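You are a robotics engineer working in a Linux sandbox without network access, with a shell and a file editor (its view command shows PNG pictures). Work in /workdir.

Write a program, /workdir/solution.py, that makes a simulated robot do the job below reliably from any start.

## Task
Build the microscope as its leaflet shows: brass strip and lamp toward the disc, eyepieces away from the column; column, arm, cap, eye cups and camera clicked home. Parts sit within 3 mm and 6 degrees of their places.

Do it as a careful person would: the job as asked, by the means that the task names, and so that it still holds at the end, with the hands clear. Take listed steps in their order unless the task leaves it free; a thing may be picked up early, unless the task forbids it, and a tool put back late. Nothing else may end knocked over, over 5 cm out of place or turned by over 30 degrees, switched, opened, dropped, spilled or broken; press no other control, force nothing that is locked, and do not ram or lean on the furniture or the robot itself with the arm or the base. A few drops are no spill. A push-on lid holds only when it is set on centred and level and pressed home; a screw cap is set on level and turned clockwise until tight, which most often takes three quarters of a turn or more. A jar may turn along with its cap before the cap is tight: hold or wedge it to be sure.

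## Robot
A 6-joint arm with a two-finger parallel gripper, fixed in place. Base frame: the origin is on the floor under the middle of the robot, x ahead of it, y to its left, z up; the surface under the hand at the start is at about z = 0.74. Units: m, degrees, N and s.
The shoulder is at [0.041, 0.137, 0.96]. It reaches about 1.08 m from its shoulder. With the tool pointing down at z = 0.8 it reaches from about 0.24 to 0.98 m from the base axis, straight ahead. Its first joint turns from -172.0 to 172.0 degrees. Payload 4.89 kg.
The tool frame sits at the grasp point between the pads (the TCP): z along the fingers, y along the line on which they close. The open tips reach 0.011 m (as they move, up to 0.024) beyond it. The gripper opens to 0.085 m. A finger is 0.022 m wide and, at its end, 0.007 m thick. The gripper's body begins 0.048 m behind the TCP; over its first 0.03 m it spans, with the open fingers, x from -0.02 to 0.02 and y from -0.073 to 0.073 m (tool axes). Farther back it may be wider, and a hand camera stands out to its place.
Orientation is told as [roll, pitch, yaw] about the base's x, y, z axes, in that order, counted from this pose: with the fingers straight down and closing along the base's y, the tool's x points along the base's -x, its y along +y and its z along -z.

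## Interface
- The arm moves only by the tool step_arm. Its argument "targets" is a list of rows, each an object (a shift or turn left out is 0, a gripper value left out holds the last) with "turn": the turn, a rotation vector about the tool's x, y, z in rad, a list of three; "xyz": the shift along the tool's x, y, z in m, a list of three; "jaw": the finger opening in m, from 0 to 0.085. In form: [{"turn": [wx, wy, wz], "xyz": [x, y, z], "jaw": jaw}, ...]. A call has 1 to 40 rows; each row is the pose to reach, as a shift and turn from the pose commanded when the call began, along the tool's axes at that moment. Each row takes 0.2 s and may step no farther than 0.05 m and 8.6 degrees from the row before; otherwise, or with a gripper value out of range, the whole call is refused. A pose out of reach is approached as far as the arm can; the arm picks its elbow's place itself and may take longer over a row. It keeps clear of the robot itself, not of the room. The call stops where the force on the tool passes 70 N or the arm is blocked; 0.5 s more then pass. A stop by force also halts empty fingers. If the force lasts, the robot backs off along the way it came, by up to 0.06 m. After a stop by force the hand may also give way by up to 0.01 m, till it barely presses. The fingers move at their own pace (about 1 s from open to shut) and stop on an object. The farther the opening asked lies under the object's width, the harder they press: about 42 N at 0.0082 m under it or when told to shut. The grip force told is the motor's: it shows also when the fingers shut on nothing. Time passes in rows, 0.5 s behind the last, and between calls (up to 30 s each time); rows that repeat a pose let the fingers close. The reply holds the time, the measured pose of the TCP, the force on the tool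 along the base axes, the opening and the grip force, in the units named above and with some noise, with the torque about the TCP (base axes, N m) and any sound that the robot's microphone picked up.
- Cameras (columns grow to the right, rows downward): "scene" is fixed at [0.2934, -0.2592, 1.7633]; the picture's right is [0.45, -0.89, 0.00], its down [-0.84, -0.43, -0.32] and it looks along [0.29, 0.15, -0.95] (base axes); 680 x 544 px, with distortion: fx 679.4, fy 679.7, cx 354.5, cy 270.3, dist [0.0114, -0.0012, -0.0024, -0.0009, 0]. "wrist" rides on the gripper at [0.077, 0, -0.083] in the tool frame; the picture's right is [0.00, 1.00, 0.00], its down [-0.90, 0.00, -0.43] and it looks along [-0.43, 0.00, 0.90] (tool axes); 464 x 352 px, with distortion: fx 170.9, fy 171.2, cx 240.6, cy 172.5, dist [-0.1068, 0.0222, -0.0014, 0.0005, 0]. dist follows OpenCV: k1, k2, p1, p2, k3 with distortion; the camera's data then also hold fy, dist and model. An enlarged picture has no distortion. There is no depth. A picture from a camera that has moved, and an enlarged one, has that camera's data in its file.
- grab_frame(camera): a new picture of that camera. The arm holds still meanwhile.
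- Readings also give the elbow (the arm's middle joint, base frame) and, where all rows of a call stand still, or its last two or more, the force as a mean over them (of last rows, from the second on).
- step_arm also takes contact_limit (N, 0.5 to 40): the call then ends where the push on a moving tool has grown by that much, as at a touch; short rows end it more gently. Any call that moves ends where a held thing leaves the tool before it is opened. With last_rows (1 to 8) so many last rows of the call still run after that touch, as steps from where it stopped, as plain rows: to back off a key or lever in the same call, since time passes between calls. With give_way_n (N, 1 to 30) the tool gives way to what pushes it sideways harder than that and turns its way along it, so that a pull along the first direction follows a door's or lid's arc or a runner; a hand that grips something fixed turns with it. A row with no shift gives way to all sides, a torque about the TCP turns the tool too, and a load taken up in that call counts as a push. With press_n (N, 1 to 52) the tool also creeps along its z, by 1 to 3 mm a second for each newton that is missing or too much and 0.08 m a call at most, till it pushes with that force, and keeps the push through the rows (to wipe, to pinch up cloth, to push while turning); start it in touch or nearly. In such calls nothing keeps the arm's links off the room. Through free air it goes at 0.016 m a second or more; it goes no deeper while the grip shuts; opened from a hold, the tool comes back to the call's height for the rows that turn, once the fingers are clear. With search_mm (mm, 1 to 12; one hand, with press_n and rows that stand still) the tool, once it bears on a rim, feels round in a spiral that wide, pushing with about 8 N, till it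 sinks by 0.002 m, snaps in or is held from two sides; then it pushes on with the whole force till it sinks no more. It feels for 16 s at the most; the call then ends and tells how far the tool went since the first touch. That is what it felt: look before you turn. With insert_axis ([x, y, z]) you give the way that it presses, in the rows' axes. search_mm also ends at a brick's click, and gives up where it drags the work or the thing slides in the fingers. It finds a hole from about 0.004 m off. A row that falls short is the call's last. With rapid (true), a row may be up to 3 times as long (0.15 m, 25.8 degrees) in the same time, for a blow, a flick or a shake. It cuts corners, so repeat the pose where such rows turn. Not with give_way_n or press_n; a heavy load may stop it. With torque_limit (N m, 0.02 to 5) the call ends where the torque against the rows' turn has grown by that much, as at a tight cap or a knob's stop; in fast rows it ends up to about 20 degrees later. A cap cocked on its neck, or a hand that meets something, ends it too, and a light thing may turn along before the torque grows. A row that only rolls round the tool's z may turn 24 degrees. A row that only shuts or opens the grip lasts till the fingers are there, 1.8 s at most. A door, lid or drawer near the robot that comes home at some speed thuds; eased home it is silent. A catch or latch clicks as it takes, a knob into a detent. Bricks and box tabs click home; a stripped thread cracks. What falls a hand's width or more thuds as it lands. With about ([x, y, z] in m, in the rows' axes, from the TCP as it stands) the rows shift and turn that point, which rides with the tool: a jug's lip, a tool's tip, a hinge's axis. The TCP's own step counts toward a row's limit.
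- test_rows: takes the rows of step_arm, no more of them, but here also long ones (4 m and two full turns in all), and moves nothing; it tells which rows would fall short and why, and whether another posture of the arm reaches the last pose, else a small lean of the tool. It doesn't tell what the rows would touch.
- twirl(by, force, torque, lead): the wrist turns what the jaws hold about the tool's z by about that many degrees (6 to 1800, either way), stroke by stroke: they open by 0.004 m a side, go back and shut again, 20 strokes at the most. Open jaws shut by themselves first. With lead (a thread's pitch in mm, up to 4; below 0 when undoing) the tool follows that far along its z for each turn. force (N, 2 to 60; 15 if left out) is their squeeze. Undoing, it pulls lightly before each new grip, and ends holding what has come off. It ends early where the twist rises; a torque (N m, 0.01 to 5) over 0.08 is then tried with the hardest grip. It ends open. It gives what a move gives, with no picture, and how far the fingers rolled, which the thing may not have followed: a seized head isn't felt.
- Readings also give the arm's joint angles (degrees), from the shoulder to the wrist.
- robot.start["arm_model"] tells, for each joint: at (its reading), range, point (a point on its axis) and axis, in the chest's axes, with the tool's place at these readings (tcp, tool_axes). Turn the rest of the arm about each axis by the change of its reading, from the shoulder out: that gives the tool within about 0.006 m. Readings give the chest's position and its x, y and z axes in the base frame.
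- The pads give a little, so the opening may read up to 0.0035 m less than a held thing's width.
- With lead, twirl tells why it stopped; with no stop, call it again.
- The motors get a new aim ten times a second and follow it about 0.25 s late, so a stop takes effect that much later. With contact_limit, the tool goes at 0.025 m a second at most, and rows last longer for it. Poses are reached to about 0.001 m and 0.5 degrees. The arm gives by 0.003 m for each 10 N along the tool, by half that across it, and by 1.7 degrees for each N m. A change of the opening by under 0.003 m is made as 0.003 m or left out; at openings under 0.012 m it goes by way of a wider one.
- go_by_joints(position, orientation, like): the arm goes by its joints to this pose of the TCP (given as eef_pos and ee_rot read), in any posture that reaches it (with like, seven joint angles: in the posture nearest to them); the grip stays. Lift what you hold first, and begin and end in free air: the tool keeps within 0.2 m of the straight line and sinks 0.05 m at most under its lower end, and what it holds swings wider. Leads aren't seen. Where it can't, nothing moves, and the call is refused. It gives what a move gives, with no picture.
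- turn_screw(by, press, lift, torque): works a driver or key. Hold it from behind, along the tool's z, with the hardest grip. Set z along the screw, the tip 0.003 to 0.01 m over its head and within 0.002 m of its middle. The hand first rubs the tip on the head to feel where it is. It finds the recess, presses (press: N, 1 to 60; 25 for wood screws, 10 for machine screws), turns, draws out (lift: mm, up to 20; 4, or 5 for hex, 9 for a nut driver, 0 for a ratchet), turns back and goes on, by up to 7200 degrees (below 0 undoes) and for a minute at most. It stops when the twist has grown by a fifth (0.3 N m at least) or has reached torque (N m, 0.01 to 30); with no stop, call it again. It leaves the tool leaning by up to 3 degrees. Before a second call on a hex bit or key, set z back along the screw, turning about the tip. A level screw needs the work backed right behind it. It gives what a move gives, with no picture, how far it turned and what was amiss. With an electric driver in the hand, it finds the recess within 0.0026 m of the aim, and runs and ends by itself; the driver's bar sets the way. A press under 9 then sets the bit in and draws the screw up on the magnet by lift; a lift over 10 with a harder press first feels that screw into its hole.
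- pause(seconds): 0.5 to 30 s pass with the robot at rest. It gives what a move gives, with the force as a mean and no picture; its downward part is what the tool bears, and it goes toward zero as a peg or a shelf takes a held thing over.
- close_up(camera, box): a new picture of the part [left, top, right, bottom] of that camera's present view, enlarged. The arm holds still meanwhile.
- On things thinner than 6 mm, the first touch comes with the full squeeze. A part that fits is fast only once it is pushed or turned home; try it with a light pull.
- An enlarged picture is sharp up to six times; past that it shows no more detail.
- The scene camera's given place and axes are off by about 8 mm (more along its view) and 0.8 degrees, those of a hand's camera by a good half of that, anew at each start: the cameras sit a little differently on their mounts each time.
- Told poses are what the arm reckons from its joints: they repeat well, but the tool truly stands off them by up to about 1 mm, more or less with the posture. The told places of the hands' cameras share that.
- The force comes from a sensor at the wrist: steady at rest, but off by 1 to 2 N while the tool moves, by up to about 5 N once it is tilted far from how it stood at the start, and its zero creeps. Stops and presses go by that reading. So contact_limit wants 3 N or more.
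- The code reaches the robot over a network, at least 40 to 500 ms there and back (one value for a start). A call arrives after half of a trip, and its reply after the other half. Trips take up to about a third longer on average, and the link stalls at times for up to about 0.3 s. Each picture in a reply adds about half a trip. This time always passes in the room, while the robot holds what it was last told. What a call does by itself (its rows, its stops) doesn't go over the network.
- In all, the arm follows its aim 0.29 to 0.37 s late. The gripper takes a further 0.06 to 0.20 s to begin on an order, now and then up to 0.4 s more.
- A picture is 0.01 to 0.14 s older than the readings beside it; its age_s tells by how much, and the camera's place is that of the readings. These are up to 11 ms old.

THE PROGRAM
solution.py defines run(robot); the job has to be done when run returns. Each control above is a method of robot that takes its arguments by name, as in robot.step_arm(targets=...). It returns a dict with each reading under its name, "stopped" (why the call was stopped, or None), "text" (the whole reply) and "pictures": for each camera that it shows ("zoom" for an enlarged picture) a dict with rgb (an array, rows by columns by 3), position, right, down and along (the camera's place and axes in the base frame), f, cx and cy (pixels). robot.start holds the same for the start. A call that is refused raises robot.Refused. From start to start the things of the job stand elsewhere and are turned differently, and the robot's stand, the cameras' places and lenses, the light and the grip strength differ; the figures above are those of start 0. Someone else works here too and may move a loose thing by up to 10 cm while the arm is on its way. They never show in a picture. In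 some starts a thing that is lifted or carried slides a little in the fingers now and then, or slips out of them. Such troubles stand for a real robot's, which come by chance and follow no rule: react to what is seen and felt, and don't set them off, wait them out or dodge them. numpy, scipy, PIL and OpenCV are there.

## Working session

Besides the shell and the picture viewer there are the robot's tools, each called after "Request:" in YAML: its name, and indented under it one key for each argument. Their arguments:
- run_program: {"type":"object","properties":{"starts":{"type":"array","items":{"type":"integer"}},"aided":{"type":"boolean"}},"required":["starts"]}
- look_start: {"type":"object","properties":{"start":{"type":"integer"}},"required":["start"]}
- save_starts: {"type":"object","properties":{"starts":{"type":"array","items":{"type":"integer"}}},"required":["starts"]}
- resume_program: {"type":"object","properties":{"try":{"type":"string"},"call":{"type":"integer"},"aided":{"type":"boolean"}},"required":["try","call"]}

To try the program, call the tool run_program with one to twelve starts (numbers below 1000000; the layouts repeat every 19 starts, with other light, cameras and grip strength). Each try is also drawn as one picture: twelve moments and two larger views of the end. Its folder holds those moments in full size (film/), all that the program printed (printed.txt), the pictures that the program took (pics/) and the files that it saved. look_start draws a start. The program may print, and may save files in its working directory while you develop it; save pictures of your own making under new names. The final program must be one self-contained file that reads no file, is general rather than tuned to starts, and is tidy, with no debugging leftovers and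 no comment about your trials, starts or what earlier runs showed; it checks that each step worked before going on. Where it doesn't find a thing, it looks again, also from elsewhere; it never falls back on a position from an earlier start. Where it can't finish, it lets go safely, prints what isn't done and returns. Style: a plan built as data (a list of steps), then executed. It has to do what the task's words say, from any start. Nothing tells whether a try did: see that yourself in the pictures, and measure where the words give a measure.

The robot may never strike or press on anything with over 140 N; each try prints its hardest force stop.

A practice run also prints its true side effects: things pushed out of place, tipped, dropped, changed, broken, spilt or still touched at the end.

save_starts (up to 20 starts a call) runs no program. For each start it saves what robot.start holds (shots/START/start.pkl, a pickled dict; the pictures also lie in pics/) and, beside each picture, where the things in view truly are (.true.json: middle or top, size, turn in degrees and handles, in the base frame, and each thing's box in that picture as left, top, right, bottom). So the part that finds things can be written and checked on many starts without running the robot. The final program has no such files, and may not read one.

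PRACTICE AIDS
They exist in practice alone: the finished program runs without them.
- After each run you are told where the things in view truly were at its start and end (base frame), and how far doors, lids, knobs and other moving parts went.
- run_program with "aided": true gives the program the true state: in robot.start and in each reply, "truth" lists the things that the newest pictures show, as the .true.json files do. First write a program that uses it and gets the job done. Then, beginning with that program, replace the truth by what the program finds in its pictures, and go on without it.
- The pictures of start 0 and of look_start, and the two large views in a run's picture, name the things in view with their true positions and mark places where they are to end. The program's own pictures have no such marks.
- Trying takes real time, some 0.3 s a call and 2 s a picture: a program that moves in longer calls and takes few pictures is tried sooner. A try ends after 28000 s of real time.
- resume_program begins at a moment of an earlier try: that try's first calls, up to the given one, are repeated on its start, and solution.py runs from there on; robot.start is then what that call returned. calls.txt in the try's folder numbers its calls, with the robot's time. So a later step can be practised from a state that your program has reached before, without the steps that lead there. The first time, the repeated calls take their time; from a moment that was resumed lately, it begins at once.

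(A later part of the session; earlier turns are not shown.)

```bash
cd /workdir && sed -n 316,372p src/70_job.py; cat src/60_planning.py
```

```text
    def take(self, thing, grasp):
        arm, name, views = self.arm, thing.kind.name, []
        self.failed_picks.append(thing.place @ grasp.tool)
        self.travel(backed(thing.place @ grasp.tool, HOVER), grasp.opening)
        self.sight(thing, views, 6 * MM)
        tool = thing.place @ grasp.tool
        arm.slide(backed(tool, 0.045))
        arm.sync(tool[:3, 2])
        way_in = [backed(tool, back * MM) for back in (40, 35, 30, 25, 20, 16, 12, 9, 6, 3, 0, 0)]
        try:
            if not arm.follow(way_in, contact_limit=6):
                raise Misplaced(f"something is in the way of the {name}")
            self.sight(thing, views, 3 * MM)
            arm.set_jaw(max(grasp.width - SQUEEZE, 0))
            log(f'  shut width {arm.jaw * 1000:.1f} of {grasp.width * 1000:.1f} force {arm.reading["finger_force"]}', arm.force, 'miss', show(tool, arm.tool))  #DEV
            if not -0.0065 < arm.jaw - grasp.width < 0.004:
                arm.set_jaw(grasp.opening)
                raise Misplaced(f"the fingers missed the {name}")
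        except Mishap:
            arm.slide(backed(tool, HOVER), 0.012)
            raise
        self.held, self.grasp = thing, Grasp(inverse(thing.place) @ arm.tool, grasp.width, 0.0)
        thing.place = None

    def lift(self):
        """Lifts the held thing clear of its place, and some more if it slides down in the fingers."""
        clear = self.held_middle[2] + 0.04
        for _ in range(2):
            if clear - self.held_middle[2] < 0.008:
                break
            if not self.arm.advance((clear - self.held_middle[2]) * Z, 0.005, contact_limit=15):
                self.check_hold()
                raise Mishap(f"the {self.held.kind.name} did not come up")
            self.check_grip(spread(0.7, 0.4, 1.0, 1.5))

    def check_hold(self):
        if self.held and (self.arm.jaw < self.grasp.width - 0.0075 or self.arm.lost_hold):
            name, self.held = self.held.kind.name, None
            self.arm.slide(backed(self.arm.aim, 0.03), 0.012)
            raise Misplaced(f"the {name} slipped out of the fingers")

    def check_grip(self, usual, also=()):
        """Looks at the held thing, with some more points in the picture, and corrects the grasp."""
        self.check_hold()
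        shape = self.held.shape
        points = apply(self.held_place, shape.points)
        view = self.camera.look(np.array([*points, *(points - 0.008 * Z), *also]), 3.0)
        quality, place = refit_held(shape, view.tool @ inverse(self.grasp.tool), view, self.scene.solids(), usual)
        snap('grip ' + self.held.kind.name, view, [(shape, place)])  #DEV
        if quality < 0.4:
            self.grasp.cost = np.inf
            raise Mishap(f"the {self.held.kind.name} is not in the fingers as it should be")
        self.grasp.tool = inverse(place) @ view.tool
        view.hand += self.carried(view.tool)
        return view

    def let_go(self):


# ---------------------------------------------------------------------------
# Planning grasps and ways
# ---------------------------------------------------------------------------

HOVER = 0.06
STEEPEST_TOOL = 66
LEANS = sorted({*range(-180, 180, 15), -38, 38, -52, 52}, key=abs)


class Obstacles:
    """The table and some (shape, pose) pairs."""

    def __init__(self, solids):
        self.solids = []
        for shape, place in solids:
            points = apply(place, shape.points)
            self.solids.append((shape, inverse(place), points.min(0), points.max(0)))

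    def clearance(self, points, radii=0.0, horizon=0.03):
        """The distance of each point from the nearest obstacle, up to `horizon`."""
        radii = np.broadcast_to(radii, len(points))
        nearest = np.minimum(points[:, 2] - TABLE - radii, horizon)
        reach = (radii + horizon)[:, None]
        first, last = (points - reach).min(0), (points + reach).max(0)
        for shape, back, low, high in self.solids:
            if (last > low).all() and (first < high).all():
                near = np.flatnonzero(((points > low - reach) & (points < high + reach)).all(1))
                nearest[near] = np.minimum(nearest[near], shape.clearance(apply(back, points[near])) - radii[near])
        return nearest


@dataclass
class Grasp:
    """The tool's pose in a part's frame, and the part's width there."""
    tool: np.ndarray
    width: float
    cost: float

    @property
    def opening(self):
        return min(self.width + 0.013, OPEN)

    @property
    def release(self):
        return min(self.width + 0.009, OPEN)


@dataclass
class Goal:
    """A pose for a part, which it reaches against the direction `out` over the distance `way`."""
    place: np.ndarray
    out: np.ndarray
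    way: float
    cost: float = 0.0

    @property
    def mouth(self):
        return self.place[:3, 3] + self.way * self.out


@dataclass
class Choice:
    cost: float = np.inf
    thing: Thing = None
    grasp: Grasp = None
    goal: Goal = None


def backed(tool, distance):
    return tool @ shift(z=-distance)


class Planner:
    """Finds a grasp that suits both the place where a thing lies and one of its goals."""

    def __init__(self, kinematics, scene, thing, with_clutter=True, failed_picks=()):
        self.kinematics, self.scene, self.thing, self.failed_picks = kinematics, scene, thing, failed_picks
        self.obstacles = Obstacles(scene.solids(thing) + scene.clutter * with_clutter)
        self.known_costs, self.slack = {}, 0.0

    def cramp(self, tools, jaw):
        """A cost for how near the robot comes to obstacles and to its limits in these poses."""
        points, worst = hand_points(round(jaw / MM)), 0.0
        for tool in tools:
            room, balls = self.kinematics.solve(tool)
            if room < 4:
                return np.inf
            gaps = self.obstacles.clearance(apply(tool, points)) / MM
            tips, hand = gaps[:PAD_POINTS].min(), gaps[PAD_POINTS:].min()
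            arm = self.obstacles.clearance(balls[:, :3], balls[:, 3]).min() / MM
            if min(tips - 1, hand - 2, arm - 3) < -self.slack:
                return np.inf
            worst = max(worst, 1.5 * ramp(tips, 4, 0) + 1.5 * ramp(hand, 12, 0) + ramp(arm, 25, 0) + ramp(room, 20, 0))
        return worst

    def grasps(self):
        """The grasps that point down far enough where the thing lies, with the tips clear of the floor."""
        place, found = self.thing.place, []
        for site, lean, flip in itertools.product(self.thing.kind.sites, LEANS, (0, 180)):
            width = site.width * MM
            tool = (at(*site.point) @ turn(Z, site.across) @ turn(Y, -site.slope) @ turn(X, lean) @ turn(Z, 90 + flip)
                    @ TOOL_DOWN @ shift(z=site.bite * MM - tip_of(width)))
            world = place @ tool
            tilt, slope = angle_between(world[:3, 2], -Z), abs(90 - angle_between(world[:3, 1], Z))
            if tilt > STEEPEST_TOOL or slope > 32:
                continue
            tips = apply(world, hand_points(round(site.width))[:PAD_POINTS])
            lift = max(0.0, (self.scene.floor(tips) + 2 * MM - tips[:, 2]).max())
            if lift < 6 * MM:
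                cost = site.cost + abs(lean) / 60 + (tilt / 50) ** 2 + slope / 10 + lift / (4 * MM)
                found.append(Grasp(inverse(place) @ moved(world, lift * Z), width, cost))
        return sorted(found, key=lambda grasp: grasp.cost)

    def fits_hand(self, grasp):
        """Whether only the pads touch the thing, on the way in and when shut."""
        for back, jaw in ((0, grasp.width + 3 * MM), (0.012, grasp.opening), (0.03, grasp.opening)):
            points = apply(backed(grasp.tool, back), hand_points(round(jaw / MM)))
            if self.thing.shape.clearance(points).min() < 0.3 * MM:
                return False
        return True

    def pick_cost(self, grasp, lifts=(0.03, 0.08)):
        tool = self.thing.place @ grasp.tool
        way_in = [backed(tool, back) for back in (0, 0.015, 0.035, HOVER)]
        cost = self.cramp(way_in + [moved(tool, up * Z) for up in lifts], grasp.opening)
        if cost == np.inf or not self.fits_hand(grasp):
            return np.inf
        cost += sum(np.abs(twist(inverse(tool) @ failed) / (0.02, 0.02, 0.02, 0.4, 0.4, 0.4)).max() < 1
                    for failed in self.failed_picks)
        skin = apply(self.thing.place, self.thing.shape.surface(40))
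        return cost + 4 * self.blindness(backed(tool, HOVER), skin) + abs(self.kinematics.roll(tool)) / 400

    def goal_cost(self, grasp, goal):
        tool = goal.place @ grasp.tool
        tilt = angle_between(tool[:3, 2], -Z)
        if tilt > STEEPEST_TOOL:
            return np.inf
        key = (np.round(tool[:3] * 500).astype(int).tobytes(), grasp.width)
        if key not in self.known_costs:
            backs = np.r_[np.arange(0, goal.way, 0.02), goal.way, goal.way + 0.05]
            cost = self.cramp([moved(tool, back * goal.out) for back in backs], grasp.width)
            if cost < np.inf:
                cost = max(cost, self.cramp([backed(tool, back) for back in (0, 0.02, HOVER)], grasp.release))
            if cost < np.inf:
                hover = moved(tool, (goal.way + 0.015) * goal.out)
                rim = goal.mouth + 0.003 * goal.out + 0.012 * np.r_[goal.place[:3, :2].T, -goal.place[:3, :2].T]
                grazing = ramp(angle_between(apply(hover, EYE) - goal.mouth, goal.out), 55, 85)
                cost += 2 * self.blindness(hover, rim) + grazing + (tilt / 50) ** 2 + abs(self.kinematics.roll(tool)) / 400
            self.known_costs[key] = cost
        return self.known_costs[key]

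    def blindness(self, tool, points):
        """The share of the points that other things hide from the hand camera."""
        eye = apply(tool, EYE)
        points, hidden = points + 0.01 * unit(eye - points), np.zeros(len(points), bool)
        for shape, place in self.scene.solids(self.thing):
            hidden |= shape.hides(apply(inverse(place), eye), apply(inverse(place), points))
        return hidden.mean()

    def best(self, goals, in_hand=None):
        """The cheapest choice of grasp and goal; with the grasp `in_hand`, of the goal alone."""
        choice, self.slack = Choice(), 2.0 if in_hand else 0.0
        for grasp in [in_hand] if in_hand else self.grasps():
            if grasp.cost >= choice.cost or not goals:
                break
            cost = grasp.cost + (0 if in_hand else self.pick_cost(grasp))
            for goal in goals if cost < choice.cost else ():
                total = cost + goal.cost + self.goal_cost(grasp, goal)
                if total < choice.cost:
                    choice = Choice(total, self.thing, grasp, goal)
        return choice

    def hold_in_place(self):
        """The cheapest grasp on a thing that is not to be lifted; None if there is none."""
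        rated = [(g.cost + self.pick_cost(g, ()) + self.cramp([self.thing.place @ g.tool], g.width), g)
                 for g in self.grasps()]
        cost, grasp = min(rated, key=lambda pair: pair[0])
        return grasp if cost < np.inf else None

    def resting_goals(self, rest):
        """Goals that lay the thing down in the given turn where the board is free."""
        shape, goals = self.thing.shape, []
        height = -((shape.points - shape.middle) @ rest[2, :3]).min()
        for spot in self.scene.free_spots(self.thing):
            goals += [Goal(pose(spot + height * Z) @ turn(Z, angle) @ rest @ pose(-shape.middle), Z, 0.0)
                      for angle in range(0, 360, 30)]
        return goals

    def detour(self, goals):
        """A choice that lays the thing down in such a way that a second grasp can bring it to a goal."""
        thing, place, best = self.thing, self.thing.place, Choice()
        for rest in (pose(), pose(rotation=place[:3, :3]), *thing.kind.rests):
            stops = [stop for stop in self.resting_goals(rest)[:12] if self.best([stop]).grasp]
            for stop in stops:
                thing.place = stop.place
                stop.cost = self.best(goals).cost
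            thing.place = place
            best = self.best([stop for stop in stops if stop.cost < np.inf])
            if best.grasp:
                break
        return best


def find_way(kinematics, obstacles, start, end, points):
    """Poses that go up, across and down from start to end, as low as the points on the tool allow."""
    lowest = max(start[2, 3], end[2, 3])
    for height in (*np.arange(lowest, 1.22, 0.02), max(lowest, 1.22)):
        up, over = (moved(p, (height - p[2, 3]) * Z) for p in (start, end))
        across = kinematics.between(up, over, 0.015, 5)
        shares = np.linspace(0, 1, len(across) + 1)[1:]
        at_ends = [obstacles.clearance(apply(p, points)).min() for p in (start, end)]
        length = np.linalg.norm(up[:3, 3] - over[:3, 3]) + 0.1 * np.linalg.norm(vector_of(inverse(up) @ over))
        for share, tool in zip(shares, across):
            wanted = min(0.02, at_ends[0] + 0.3 * share * length, at_ends[1] + 0.3 * (1 - share) * length) - 1e-6
            balls = kinematics.solve(tool)[1]
            if (obstacles.clearance(apply(tool, points)).min() < wanted
                    or obstacles.clearance(balls[:, :3], balls[:, 3]).min() < 0):
                break
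        else:
            break
    legs = [(start, up), (up, over), (over, end)]
    return [p for a, b in legs if np.abs(a - b).max() > 1e-4 for p in (*kinematics.between(a, b, 0.04, 7), b)]
```

```bash
cd /workdir && cat src/30_robot.py src/40_views.py
```

```text
# ---------------------------------------------------------------------------
# The robot: hand, kinematics and motion
# ---------------------------------------------------------------------------

OPEN = 0.085
TOOL_DOWN = np.diag([-1.0, 1.0, -1.0, 1.0])
EYE = (0.077, 0, -0.083)
ROW_LIMIT = 40


def knuckle_of(jaw):
    """The joint of a finger with its link, as tool (y, z) in mm."""
    y = jaw / MM / 2 + 8
    return np.array([y, -79 + np.sqrt(60 ** 2 - (y - 13.2) ** 2)])


def tip_of(jaw):
    """How far the finger tips reach beyond the TCP."""
    return (knuckle_of(jaw)[1] + 43) * MM


def link(a, b, radius, half_x):
    """A bar with round ends between two points of the tool's y-z plane."""
    along = np.r_[0, unit(np.subtract(b, a))]
    place = pose(np.r_[0, np.add(a, b) / 2] * MM, np.c_[along, np.cross(X, along), X])
    return block(np.linalg.norm(np.subtract(b, a)) / 2 + radius, radius, radius, -half_x, half_x, DARK, place=place)


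@functools.lru_cache(None)
def fingers_shape(jaw_mm):
    half, tip, knuckle = jaw_mm / 2, tip_of(jaw_mm * MM) / MM, knuckle_of(jaw_mm * MM)
    lean = np.arctan2(knuckle[0] - 13.2, knuckle[1] + 79)
    crank = (30.6, -85.5) + 31.7 * np.array([np.cos(0.555 - lean), np.sin(0.555 - lean)])
    heel = knuckle + (18, -7)
    finger = [block(11, 3.5, 0, tip - 37.5, tip, DARK, place=at(0, half + 3.5)),
              block(7.5, 3.8, 0, tip - 43, tip - 6, DARK, place=at(0, half + 10.8)),
              link((13.2, -79), knuckle, 6.5, 17.5), link(knuckle, heel, 7, 13.5), link(heel, crank, 7, 13.5)]
    mirrored = [Loft(loft.rings, turn(Z, 180) @ loft.place) for loft in finger]
    palm = Loft([(0, 0, 0, -104, DARK), (19.5, 42, 3, -104, DARK), (19.5, 42, 3, -82, DARK),
                 (15, 17, 3, -48, DARK), (0, 0, 0, -48, DARK)])
    return Shape(*finger, *mirrored, palm)


HAND_BODY = Shape(
    lathe((0, -200, DARK), (39, -200, DARK), (39, -102, DARK), (0, -102, DARK)),
    block(11, 19, 0, -126, -84, DARK, place=at(-46)),
    block(14, 14, 0, -28, 1, DARK, place=at(77, 0, -83) @ turn(Y, -25.5)),
    block(22, 7, 0, -7, 7, DARK, place=at(54, 0, -116) @ turn(Y, -20)))
PAD_POINTS = 96


@functools.lru_cache(None)
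def hand_points(jaw_mm):
    """Points all over the hand, in the tool frame, those of the pads first."""
    shape, tip = fingers_shape(jaw_mm), tip_of(jaw_mm * MM)
    pads = [(x * MM, side * (jaw_mm / 2 + y) * MM, tip - z * MM) for side in (1, -1) for y in (0, 7)
            for x in (-11, -4, 4, 11) for z in (0, 6, 12, 19, 28, 37)]
    links = np.r_[shape.surface(800), HAND_BODY.surface(500)]
    return np.r_[pads, links[links[:, 2] < tip - 12 * MM]]


class Kinematics:
    """Closed-form joints of the arm, in the posture (elbow up, wrist unflipped) in which it starts."""

    def __init__(self, start):
        model = start["arm_model"]
        points, axes = np.array(model["point"]), np.array(model["axis"])
        side = axes[1]
        self.base = points[0] + start["chest position"]
        self.offset = (points[6] - points[0]) @ side
        flat = points - np.outer(points @ side, side)
        self.upper, self.fore = np.linalg.norm(flat[3] - flat[1]), np.linalg.norm(flat[4] - flat[3])
        centre = points[5] + axes[5] * ((points[6] - points[5]) @ axes[5])
        self.wrist, self.tool = np.linalg.norm(centre - points[5]), np.linalg.norm(model["tcp"] - centre)
        self.ranges = np.array(model["range"])[[0, 1, 3, 4, 5, 6]]

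    def _wrist_frame(self, position, pointing):
        centre = position - self.tool * pointing - self.base
        turned = np.arctan2(centre[1], centre[0]) - np.arcsin(min(1.0, self.offset / np.hypot(*centre[:2])))
        out, side = np.array([np.cos(turned), np.sin(turned), 0]), np.array([-np.sin(turned), np.cos(turned), 0])
        pitch = np.arctan2(-pointing @ out, -pointing[2])
        return centre, turned, out, side, pitch, np.cos(pitch) * out - np.sin(pitch) * Z

    def roll(self, tool):
        link_axis = self._wrist_frame(tool[:3, 3], tool[:3, 2])[-1]
        return np.degrees(np.arctan2(tool[:3, 0] @ np.cross(link_axis, tool[:3, 2]), -tool[:3, 0] @ link_axis))

    def with_roll(self, position, pointing, roll):
        x = -self._wrist_frame(position, pointing)[-1]
        return pose(position, np.c_[x, np.cross(pointing, x), pointing]) @ turn(Z, roll)

    def solve(self, tool):
        """(degrees left to the nearest limit, balls (x, y, z, radius) that cover wrist and forearm)."""
        centre, turned, out, side, pitch, link_axis = self._wrist_frame(tool[:3, 3], tool[:3, 2])
        joint = centre - self.wrist * link_axis
        ahead, up = joint @ out, joint[2]
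        cosine = (ahead ** 2 + up ** 2 - self.upper ** 2 - self.fore ** 2) / (2 * self.upper * self.fore)
        elbow = np.arccos(np.clip(cosine, -1, 1))
        shoulder = np.arctan2(ahead, up) - np.arctan2(self.fore * np.sin(elbow), self.upper + self.fore * np.cos(elbow))
        sideways = np.degrees(np.arcsin(np.clip(-tool[:3, 2] @ side, -1, 1)))
        joints = np.r_[np.degrees([turned, shoulder, elbow, shoulder + elbow - pitch]), 90 + sideways, self.roll(tool)]
        room = min((joints - self.ranges[:, 0]).min(), (self.ranges[:, 1] - joints).min(),
                   joints[2] - 14, 72 - abs(sideways), 215 - joints[3])
        bend = self.upper * (np.sin(shoulder) * out + np.cos(shoulder) * Z)
        end = joint - self.offset * side
        balls = [(centre, 0.06), (centre + 0.03 * link_axis, 0.05), (joint, 0.06), (joint - 0.05 * link_axis, 0.05),
                 (end, 0.06), ((end + joint) / 2, 0.05), *((end + (bend - end) * k / 5, 0.055) for k in range(1, 5))]
        return room, np.array([np.r_[self.base + point, radius] for point, radius in balls])

    def between(self, a, b, step=0.02, degrees=6.0):
        """Poses from a to b, straight in place and even in the last joint; a itself is left out."""
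        first, last = self.roll(a), self.roll(b)
        lean = vector_of(swing(a[:3, 2], b[:3, 2]))

        def pose_at(s):
            return self.with_roll(a[:3, 3] + s * (b[:3, 3] - a[:3, 3]), rotation_of(s * lean) @ a[:3, 2],
                                  first + s * (last - first))
        probes = [pose_at(s) for s in np.linspace(0, 1, 7)]
        fastest = 6 * max(np.degrees(np.linalg.norm(vector_of(inverse(p) @ q))) for p, q in zip(probes, probes[1:]))
        count = int(np.ceil(max(np.linalg.norm(b[:3, 3] - a[:3, 3]) / step, fastest / degrees, 1)))
        return [pose_at(k / count) for k in range(1, count + 1)]


def straight(a, b, step=0.02, degrees=6.0):
    """Poses from a to b by the shortest shift and turn; a itself is left out."""
    change = twist(inverse(a) @ b)
    count = int(np.ceil(max(np.linalg.norm(change[:3]) / step, np.degrees(np.linalg.norm(change[3:])) / degrees, 1)))
    return [nudged(a, change * k / count) for k in range(1, count + 1)]


class Arm:
    """Moves the tool through poses of the base frame. Rows count from the pose last commanded,
    which is reckoned along in `aim`."""

    def __init__(self, robot):
        self.robot = robot
        self.kinematics = Kinematics(robot.start)
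        self.reading = robot.start
        self.aim = self.tool
        self.clicks = 0

    @property
    def tool(self):
        turned = Rotation.from_euler("xyz", self.reading["ee_rot"], degrees=True).as_matrix()
        return pose(self.reading["eef_pos"], turned) @ TOOL_DOWN

    @property
    def jaw(self):
        return float(np.clip(self.reading["width"], 0, OPEN))

    @property
    def force(self):
        return np.array(self.reading["force"])

    @property
    def lost_hold(self):
        return "left the tool" in str(self.reading["stopped"]) or self.reading["finger_force"] < 2

    def _note(self, reading):
        self.reading = reading
        heard = reading["text"].partition("heard")[2]
        self.clicks += "snap" in heard or "click" in heard
        _DEV['t'] = reading['time']  #DEV
        extra = [l for l in reading['text'].split('\n') if l.split(':')[0] not in ('time', 'eef_pos', 'ee_rot', 'force', 'mean force', 'wrist_torque', 'width', 'finger_force', 'joint angles', 'elbow', 'chest position', 'chest axes') and 'joints allow' not in l and 'as much as was asked' not in l and l.strip()]  #DEV
        if extra: log('      >>', ' / '.join(extra)[:300], self.force)  #DEV

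    def follow(self, poses, jaw=None, **options):
        """Runs the poses as rows; tells whether they all ran."""
        for first in range(0, len(poses), ROW_LIMIT):
            part = poses[first:first + ROW_LIMIT]
            changes = [twist(inverse(self.aim) @ p) for p in part]
            rows = [{"xyz": c[:3].tolist(), "turn": c[3:].tolist(), **({} if jaw is None else {"jaw": float(jaw)})}
                    for c in changes]
            self._note(self.robot.step_arm(targets=rows, **options))
            if self.reading["stopped"] or "press_n" in options:
                self.aim = self.tool
                return not self.reading["stopped"]
            self.aim = part[-1]
        return True

    def slide(self, target, step=0.02, **options):
        return self.follow(straight(self.aim, target, step) + [target], **options)

    def advance(self, offset, step=0.02, **options):
        return self.slide(moved(self.aim, offset), step, **options)

    def sync(self, along=(0, 0, 0)):
        """Takes the measured pose for the aim, but for the little that it lags along the last move."""
        tool, along = self.tool, np.asarray(along, float)
        self.aim = moved(tool, along * np.clip((self.aim - tool)[:3, 3] @ along, -0.7 * MM, 0.7 * MM))

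    def press(self, direction, force, rows=8, **options):
        axis = (direction @ self.aim[:3, :3]).tolist()
        return self.follow([self.aim] * rows, press_n=force, insert_axis=axis, **options)

    def ease(self, direction):
        """Backs off till the tool hardly pushes along the direction."""
        for _ in range(4):
            push = -self.force @ direction
            if push > 5:
                self.follow([moved(self.aim, -direction * max(push * 0.25, 1.5) * MM)] * 4)

    def set_jaw(self, jaw):
        self.follow([self.aim] * 3, jaw)


# ---------------------------------------------------------------------------
# Pictures from the hand camera
# ---------------------------------------------------------------------------

def camera_of(picture):
    u, _, vt = np.linalg.svd(np.c_[picture["right"], picture["down"], picture["along"]])
    return pose(picture["position"], u @ vt)


def distorted_pixels(picture, camera, points):
    """Where points fall in a camera's plain picture."""
    local = apply(inverse(camera), points)
    flat = np.clip(local[:, :2] / np.maximum(local[:, 2:], 1e-3), -1.7, 1.7)
    square = np.minimum((flat ** 2).sum(1, keepdims=True), 3.0)
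    k1, k2 = picture.get("dist", (0, 0))[:2]
    return flat * (1 + k1 * square + k2 * square ** 2) * picture["f"] + (picture["cx"], picture["cy"])


class HandCamera:
    """Takes enlarged pictures and holds the camera's place on the tool, which calibration corrects."""

    def __init__(self, arm):
        self.arm = arm
        self.plain = arm.robot.start["pictures"]["wrist"]
        self.size = np.array(self.plain["rgb"].shape[1::-1])
        self.told_mount = inverse(arm.tool) @ camera_of(self.plain)
        self.mount = self.told_mount.copy()
        self.green = np.array([85.0, 120.0, 102.0])

    def look(self, points, least_zoom=1.0, margin=4):
        """A view that holds the points, pieced together from several pictures where `least_zoom` needs it."""
        pixels = distorted_pixels(self.plain, self.arm.tool @ self.mount, points)
        low, high = pixels.min(0) - margin, pixels.max(0) + margin
        grow = np.maximum(self.size / 6 - (high - low), 0) / 2
        low = np.clip(low - grow, 0, self.size * 5 / 6)
        high = np.clip(high + grow, low + self.size / 6, self.size)
        counts = np.ceil((high - low) * least_zoom / self.size).astype(int)
        cell = (high - low) / counts
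        tiles = []
        for index in itertools.product(*map(range, counts)):
            overlap = 5 * (counts > 1)
            box = np.r_[np.maximum(low + cell * index - overlap, 0), np.minimum(low + cell * index + cell + overlap, self.size)]
            tiles.append(self.arm.robot.close_up(camera="wrist", box=[int(v) for v in box])["pictures"]["zoom"])
        tool = pose(self.arm.tool[:3, 3], camera_of(tiles[0])[:3, :3] @ self.told_mount[:3, :3].T)
        return View(tiles, tool, self.arm.jaw, self)


class View:
    """An undistorted picture with the tool pose and finger opening at which it was taken."""

    def __init__(self, tiles, tool, jaw, camera):
        self.tool, self.source = tool, camera
        self.hand = [(fingers_shape(round(jaw / MM)), tool)]
        self.jaw = jaw  #DEV
        self.f = float(np.median([tile["f"] for tile in tiles]))
        scales = [self.f / tile["f"] for tile in tiles]
        starts = [-scale * np.array([tile["cx"], tile["cy"]]) for scale, tile in zip(scales, tiles)]
        ends = [start + scale * np.array(tile["rgb"].shape[1::-1]) for start, scale, tile in zip(starts, scales, tiles)]
        self.centre = -np.min(starts, 0)
        self.size = np.round(np.max(ends, 0) + self.centre).astype(int)
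        total, cover = (np.zeros((*self.size[::-1], n), np.float32) for n in (3, 1))
        for tile, scale, start in zip(tiles, scales, starts):
            warp = np.c_[scale * np.eye(2), start + self.centre]
            weight = cv2.warpAffine(np.ones(tile["rgb"].shape[:2], np.float32), warp, self.size)[..., None] > 0.99
            piece = weight * cv2.warpAffine(tile["rgb"].astype(np.float32), warp, self.size)
            shared = (weight & (cover > 0))[..., 0] & (piece.max(2) < 245)
            if shared.sum() > 100:
                piece *= (total[shared] / cover[shared]).sum(0) / piece[shared].sum(0)
            total += piece
            cover += weight
        self.rgb = total / np.maximum(cover, 1)
        self.known = cv2.erode((cover[..., 0] > 0).astype(np.uint8), np.ones((7, 7)), borderValue=0)
        self.smooth = cv2.GaussianBlur(16 * np.sqrt(self.rgb + 6), (0, 0), 0.8)
        self.grain = 3.0

    @property
    def camera(self):
        return self.tool @ self.source.mount

    @property
    def eye(self):
        return self.camera[:3, 3]

    def pixels(self, points):
        local = apply(inverse(self.camera), points)
        return self.centre + self.f * local[..., :2] / np.maximum(local[..., 2:], 1e-3)

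    def may_show(self, centre, radius):
        depth = apply(inverse(self.camera), centre)[2]
        pixel, reach = self.pixels(centre), self.f * radius / max(depth, 1e-3)
        return depth > 0 and (pixel > -reach).all() and (pixel < self.size + reach).all()

    def read(self, image, pixels):
        """The image's values at the nearest pixels; its rim's values outside it."""
        column, row = (np.clip(pixels[..., k] + 0.5, 0, self.size[k] - 1).astype(np.int32) for k in (0, 1))
        return image[row, column]

    def shows(self, points):
        return self.read(self.known, self.pixels(points)) > 0

    def hidden(self, points, others):
        """Which points are out of the picture, or behind the hand or one of the (shape, pose) pairs."""
        out = ~self.shows(points)
        for shape, place in [*self.hand, *others]:
            back = inverse(place)
            out |= shape.hides(apply(back, self.eye), apply(back, points))
        return out
```

```bash
cd /workdir && cat src/50_fit.py src/55_search.py
```

```text
# ---------------------------------------------------------------------------
# Fitting a shape to the edges in pictures
# ---------------------------------------------------------------------------

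def spread(sideways, along, tilt, spin):
    """How far a pose may be off (mm and degrees) across, along and about the z axis."""
    return np.r_[np.array([sideways, sideways, along]) * MM, np.radians([tilt, tilt, spin])]


MOUNT_SPREAD = spread(5, 7, 1, 1)
POSTURE_SPREAD = 0.25 * MM
POINT_NOISE = 1.2
UNSEEN = 0.5
WIDE_BLURS = (4, 2.5, 1.5, 0.8, 0.4, 0, 0)
SLIP_SPREAD = np.r_[np.array([5, 1, 5]) * MM, np.radians([2, 10, 4])]


def best_of(rated):
    """Of some tuples that begin with a quality, the best."""
    return max(rated, key=lambda entry: entry[0])


def edge_peaks(view, pixels, normals, reach):
    """The offsets along the normals at which the picture has edges, and how clear each one is."""
    offsets = np.arange(-reach - 1, reach + 1.01, 0.5)
    lines = pixels[:, None] + offsets[:, None] * normals[:, None]
    along = normals[:, None, ::-1] * (1, -1)
    profile = sum(cv2.remap(view.smooth, (lines + k * along).astype(np.float32), None, cv2.INTER_LINEAR,
                            borderMode=cv2.BORDER_REPLICATE) for k in (-1.5, 0, 1.5)) / 3
    slope = np.sqrt(((profile[:, 2:] - profile[:, :-2]) ** 2).mean(2))
    before, peak, after = slope[:, :-2], slope[:, 1:-1], slope[:, 2:]
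    refined = np.clip(0.25 * (before - after) / np.minimum(before - 2 * peak + after, -1e-6), -0.25, 0.25)
    return offsets[2:-2] + refined, ((peak >= before) & (peak > after)) * peak ** 2 / (peak ** 2 + view.grain ** 2)


class Sighting:
    """A shape's visible edges in one view, with the picture's edges that lie near them."""

    def __init__(self, view, shape, place, others, count, blur):
        eye = apply(inverse(place), view.eye)
        edges, points, directions = shape.outline(eye, count, lambda points: view.shows(apply(place, points)))
        points, directions = apply(place, points), directions @ place[:3, :3].T
        seen = ~view.hidden(points, others)
        self.view, self.points = view, points[seen]
        if not seen.any():
            return
        camera, pixels = view.camera, view.pixels(self.points)
        normals = unit(view.pixels(self.points + 1e-4 * directions[seen]) - pixels)[:, ::-1] * (1, -1)
        depth = apply(inverse(camera), self.points)[:, 2:]
        self.gradient = np.c_[normals * view.f, -((pixels - view.centre) * normals).sum(1)] / depth @ camera[:3, :3].T
        self.blur = max(blur * view.f / depth.mean(), 1.0)
        self.offsets, self.clarity = edge_peaks(view, pixels, normals, int(2.5 * self.blur + 2))
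        self.weights = shape.contrasts(eye, edges[seen])

    def jacobian(self, frame):
        """How the edges move along their normals as the shape shifts and turns in that frame."""
        gradient = self.gradient @ frame[:3, :3]
        return np.c_[gradient, np.cross(apply(inverse(frame), self.points), gradient)]

    def match(self, expected):
        """For each point, where the picture's edge seems to be and how sure that is."""
        likely = self.clarity * np.exp(-0.5 * ((self.offsets - expected[:, None]) / self.blur) ** 2)
        total = likely.sum(1)
        return (likely * self.offsets).sum(1) / (total + 1e-9), total / (total + 0.15)

    def support(self):
        return (self.clarity * np.exp(-0.5 * (self.offsets / (1.3 * self.blur)) ** 2)).max(1)


def sightings(views, shape, place, others, count, blur):
    middle = apply(place, shape.middle)
    near = [view for view in views if view.may_show(middle, shape.radius)]
    seen = (Sighting(view, shape, place, others, count, blur) for view in near)
    return [s for s in seen if len(s.points) > count / 12]


def fit(shape, guess, doubt, views, others=(), blurs=(2, 1, 0.5, 0.25, 0), axes=None, count=220, calibrate=False):
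    """The pose near `guess` that lays the shape's edges on those of the views. `doubt` is the guess's
    spread in `axes` (the base's if left out); with `calibrate` the camera's mount is corrected too."""
    frame = pose(apply(guess, shape.middle), None if axes is None else axes[:3, :3])
    place, camera = guess, views[0].source
    doubts = np.r_[doubt, MOUNT_SPREAD if calibrate else np.full(6, 1e-9), np.full(3 * len(views), POSTURE_SPREAD)]
    state = np.zeros(len(doubts))
    for blur in blurs:
        seen = sightings(views, shape, place, others, count, blur * MM)
        if not seen:
            break
        pivot = pose(apply(place, shape.middle), frame[:3, :3])
        jacobians = []
        for s in seen:
            jacobian = np.zeros((len(s.points), len(doubts)))
            jacobian[:, :6], jacobian[:, 6:12] = s.jacobian(pivot), -s.jacobian(s.view.camera)
            first = 12 + 3 * views.index(s.view)
            jacobian[:, first:first + 3] = s.gradient * (len(seen) > 1)
            jacobians.append(jacobian * doubts)
        step = np.r_[np.zeros(12), state[12:]]
        state[12:] = 0
        for _ in range(5):
            information, pull = np.eye(len(doubts)), -state
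            for s, jacobian in zip(seen, jacobians):
                target, sureness = s.match(jacobian @ step)
                weighted = jacobian.T * (sureness * s.weights / (POINT_NOISE * s.blur) ** 2)
                information, pull = information + weighted @ jacobian, pull + weighted @ target
            step = np.linalg.solve(information, pull)
        state += step
        place = nudged(pivot, (step * doubts)[:6]) @ inverse(pivot) @ place
        if calibrate:
            camera.mount = nudged(camera.mount, (step * doubts)[6:12])
    return place


def support(shape, place, views, others=(), blur=0.3):
    """The share of the shape's visible edges that the views show; 0 where it is out of sight."""
    seen = sightings(views, shape, place, others, 200, blur * MM)
    return sum(s.support() @ s.weights for s in seen) / (sum(s.weights.sum() for s in seen) + 1e-9)


def refit(shape, guess, views, others, usual, wide, axes=None):
    """(support in the last view, pose) of a shape that is most likely within `usual` of the guess, and at
    worst within `wide`. Where the shape is hidden, the guess stands, with a support that proves nothing."""
    if not sightings(views[-1:], shape, guess, others, 200, 0):
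        log('    refit: hidden')  #DEV
        return UNSEEN, guess
    near = fit(shape, guess, usual, views, others, (1, 0.5, 0.25, 0, 0), axes, 320)
    far = fit(shape, guess, wide, views, others, WIDE_BLURS, axes, 320)
    near_support, far_support = (support(shape, place, views[-1:], others) for place in (near, far))
    log(f'    refit near {near_support:.2f} {show(guess, near, shape, axes)} far {far_support:.2f} {show(guess, far, shape, axes)}')  #DEV
    return (near_support, near) if near_support > 0.87 * far_support else (far_support, far)


def refit_held(shape, guess, view, others, usual):
    """Like `refit`, for a shape between the pads, where it may also have slid down or swung."""
    rated = [refit(shape, guess, [view], others, usual, SLIP_SPREAD, view.tool)]
    pads = view.tool @ shift(z=0.012)
    swung = [pads @ turn(Y, angle) @ inverse(pads) @ guess for angle in (-50, -36, -23, -11, 11, 23, 36, 50)]
    slid = [moved(guess, -drop * MM * Z) for drop in (6, 12, 19, 26)]
    for start in swung + slid if rated[0][0] != UNSEEN else ():
        place = fit(shape, start, SLIP_SPREAD, [view], others, WIDE_BLURS, view.tool, 320)
        if (apply(guess, shape.middle) - apply(place, shape.middle))[2] > 2 * MM:
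            rated.append((0.93 * support(shape, place, [view], others), place))
    if best_of(rated) is not rated[0]: log(f'    SLID {best_of(rated)[0] / .93:.2f}', show(guess, best_of(rated)[1], shape, view.tool))  #DEV
    return best_of(rated)


# ---------------------------------------------------------------------------
# Searching pictures for a shape
# ---------------------------------------------------------------------------

DIRECTIONS = 8


def ramp(values, low, high):
    return np.clip((values - low) / (high - low), 0, 1)


def greenish(rgb):
    return (rgb[..., 1] > 1.13 * rgb[..., 0] + 2) & (rgb[..., 1] > 0.98 * rgb[..., 2]) & (rgb[..., 1] < 1.35 * rgb[..., 2])


def colours(view):
    """(lightness, redness, blueness) of each pixel, as logarithms relative to the board's green."""
    rgb = cv2.GaussianBlur(view.rgb, (0, 0), 0.8)
    board = greenish(rgb) & (view.known > 0)
    if board.mean() > 0.03:
        view.source.green = np.median(rgb[board], axis=0)
    ratio = np.log((rgb + 4) / (view.source.green + 4))
    return ratio.mean(2), ratio[..., 0] - ratio[..., 1], ratio[..., 2] - ratio[..., 1]


def tone_maps(view):
    """How well each pixel suits each tone."""
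    light, red, blue = colours(view)
    grey = ramp(red, 0.05, 0.15) * ramp(red, 0.55, 0.4)
    dark = ramp(light, 0.15, -0.05) * ramp(blue - red, 0.6, 0.4) * ramp(red, 0.6, 0.45)
    maps = {WHITE: grey * ramp(light, -0.6, -0.1) * (0.5 + 0.5 * ramp(blue - red, -0.36, -0.27)),
            DARK: dark * np.maximum(np.maximum(grey, ramp(light, -0.7, -1.1)), ramp(blue, 0.1, 0.2)),
            BLUE: ramp(blue - red, 0.3, 0.7),
            METAL: 0.85 * ramp(red, 0.55, 0.4) * ramp(blue - red, 0.6, 0.4),
            GLASS: 0.5 + 0.5 * ramp(blue - red, -0.1, 0.1) * ramp(blue, 0.1, 0.2),
            BRASS: ramp(blue, -0.05, -0.2) * ramp(light, 0.4, 0.0),
            GREEN: ramp(red, 0.17, 0.08) * ramp(blue, 0.2, 0.1)}
    return [maps[tone] for tone in sorted(maps)]


def edge_maps(view, reach):
    """For each direction, how near each pixel is to a clear edge that runs that way."""
    dx, dy = (cv2.Sobel(view.smooth, cv2.CV_32F, *order) / 8 for order in ((1, 0), (0, 1)))
    across = np.arctan2(2 * (dx * dy).mean(2), (dx * dx - dy * dy).mean(2)) / 2
    square = (dx * dx + dy * dy).mean(2)
    clarity = square / (square + view.grain ** 2) * view.known
    disc = cv2.getStructuringElement(cv2.MORPH_ELLIPSE, (2 * int(reach * 0.7) + 1,) * 2)
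    suits = (clarity * np.sin(across - k * np.pi / DIRECTIONS) ** 16 for k in range(DIRECTIONS))
    return [cv2.GaussianBlur(cv2.dilate(suit.astype(np.float32), disc), (0, 0), reach / 2) for suit in suits]


def silhouette(view, things):
    mask = np.zeros(view.known.shape, np.uint8)
    for shape, place in things:
        points = apply(place, shape.points)
        front = (apply(inverse(view.camera), points)[:, 2] > 0.01)[shape.quads].all(1)
        front &= shape.facing(apply(inverse(place), view.eye)) > 0
        for quad in np.round(view.pixels(points)[shape.quads[front]]).astype(np.int32):
            cv2.fillConvexPoly(mask, quad, 1)
    return mask > 0


@functools.lru_cache(None)
def aspect(shape, direction):
    """Edge points with their directions, and surface points with their tones, as seen from a direction."""
    eye = shape.middle + 0.4 * unit(direction)
    _, points, directions = shape.outline(eye, 56)
    faces, patches = shape.patches(eye, 28)
    return points, directions, patches, shape.tones[faces]


class Evidence:
    """A view's edge and tone maps, stacked into one picture, with the known things blanked."""

    def __init__(self, view, reach):
        self.view, self.tones = view, np.array(tone_maps(view), np.float32)
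        self.maps = np.concatenate([edge_maps(view, reach), self.tones])
        self.blank(view.hand)

    def blank(self, things):
        self.maps[:, silhouette(self.view, things) | (self.view.known == 0)] = 0.35

    def scores(self, shape, rotation, middles):
        """How well the shape, turned so, suits each of some neighbouring places; NaN out of the picture."""
        view, camera, centre = self.view, self.view.camera, middles.mean(0)
        pixels = view.pixels(middles)
        inside = ((pixels > 10) & (pixels < view.size - 10)).all(1)
        out = np.full(len(middles), np.nan)
        if not inside.any():
            return out
        direction = tuple(np.round(4 * unit(view.eye - centre) @ rotation))
        points, directions, patches, tones = aspect(shape, direction)
        offsets = (np.r_[points, patches] - shape.middle) @ rotation.T
        along = offsets[:len(points)] + centre
        along = view.pixels(along + 1e-4 * directions @ rotation.T) - view.pixels(along)
        layers = np.r_[np.round(np.arctan2(along[:, 1], along[:, 0]) * DIRECTIONS / np.pi) % DIRECTIONS, DIRECTIONS + tones]
        local, offsets = apply(inverse(camera), middles[inside]).astype(np.float32), (offsets @ camera[:3, :3]).astype(np.float32)
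        scale = np.float32(view.f) / (local[:, 2:] + offsets[:, 2])
        columns = (local[:, :1] + offsets[:, 0]) * scale + np.float32(view.centre[0])
        rows = np.clip((local[:, 1:2] + offsets[:, 1]) * scale + np.float32(view.centre[1]), 0, int(view.size[1]) - 1)
        values = cv2.remap(self.maps.reshape(-1, view.size[0]), columns, rows + (layers * view.size[1]).astype(np.float32),
                           cv2.INTER_NEAREST, borderMode=cv2.BORDER_REPLICATE)
        out[inside] = values[:, :len(points)].mean(1) * values[:, len(points):].mean(1)
        return out


def search(shape, evidence, spots, turns, keep):
    """The likeliest poses of a shape that rests, in one of the turns, on one of the spots."""
    keys = np.floor(spots[:, :2] / 0.12) @ (1000, 1)
    cells = [np.flatnonzero(keys == key) for key in np.unique(keys)]
    table = np.zeros((len(turns), len(spots)))
    heights = [-((shape.points - shape.middle) @ turned[2, :3]).min() for turned in turns]
    for row, turned, height in zip(table, turns, heights):
        for cell in cells:
            scores = np.array([e.scores(shape, turned[:3, :3], spots[cell] + height * Z) for e in evidence])
            row[cell] = np.nansum(scores, 0) / (np.isfinite(scores).sum(0) + 0.3)
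    found = []
    for _ in range(keep):
        k, spot = np.unravel_index(table.argmax(), table.shape)
        if table[k, spot] <= 0:
            break
        found.append(pose(spots[spot] + heights[k] * Z) @ turns[k] @ pose(-shape.middle))
        near = np.linalg.norm(spots - spots[spot], axis=1) < 0.6 * shape.radius
        alike = np.array([np.trace(turned[:3, :3].T @ turns[k][:3, :3]) > 2.4 for turned in turns])
        table[np.ix_(alike, near)] = 0
        table[:, near] *= 0.85
    return found


def likeness(shape, place, evidence, others):
    """How well edges and tones bear out a pose, from 0 to 1."""
    tones = []
    for e in evidence:
        faces, points = shape.patches(apply(inverse(place), e.view.eye), 60)
        seen = ~e.view.hidden(apply(place, points), others)
        column, row = np.round(e.view.pixels(apply(place, points[seen]))).astype(int).T
        tones += list(e.tones[shape.tones[faces[seen]], row, column])
    return support(shape, place, [e.view for e in evidence], others) * sum(tones) / (len(tones) + 3)
```

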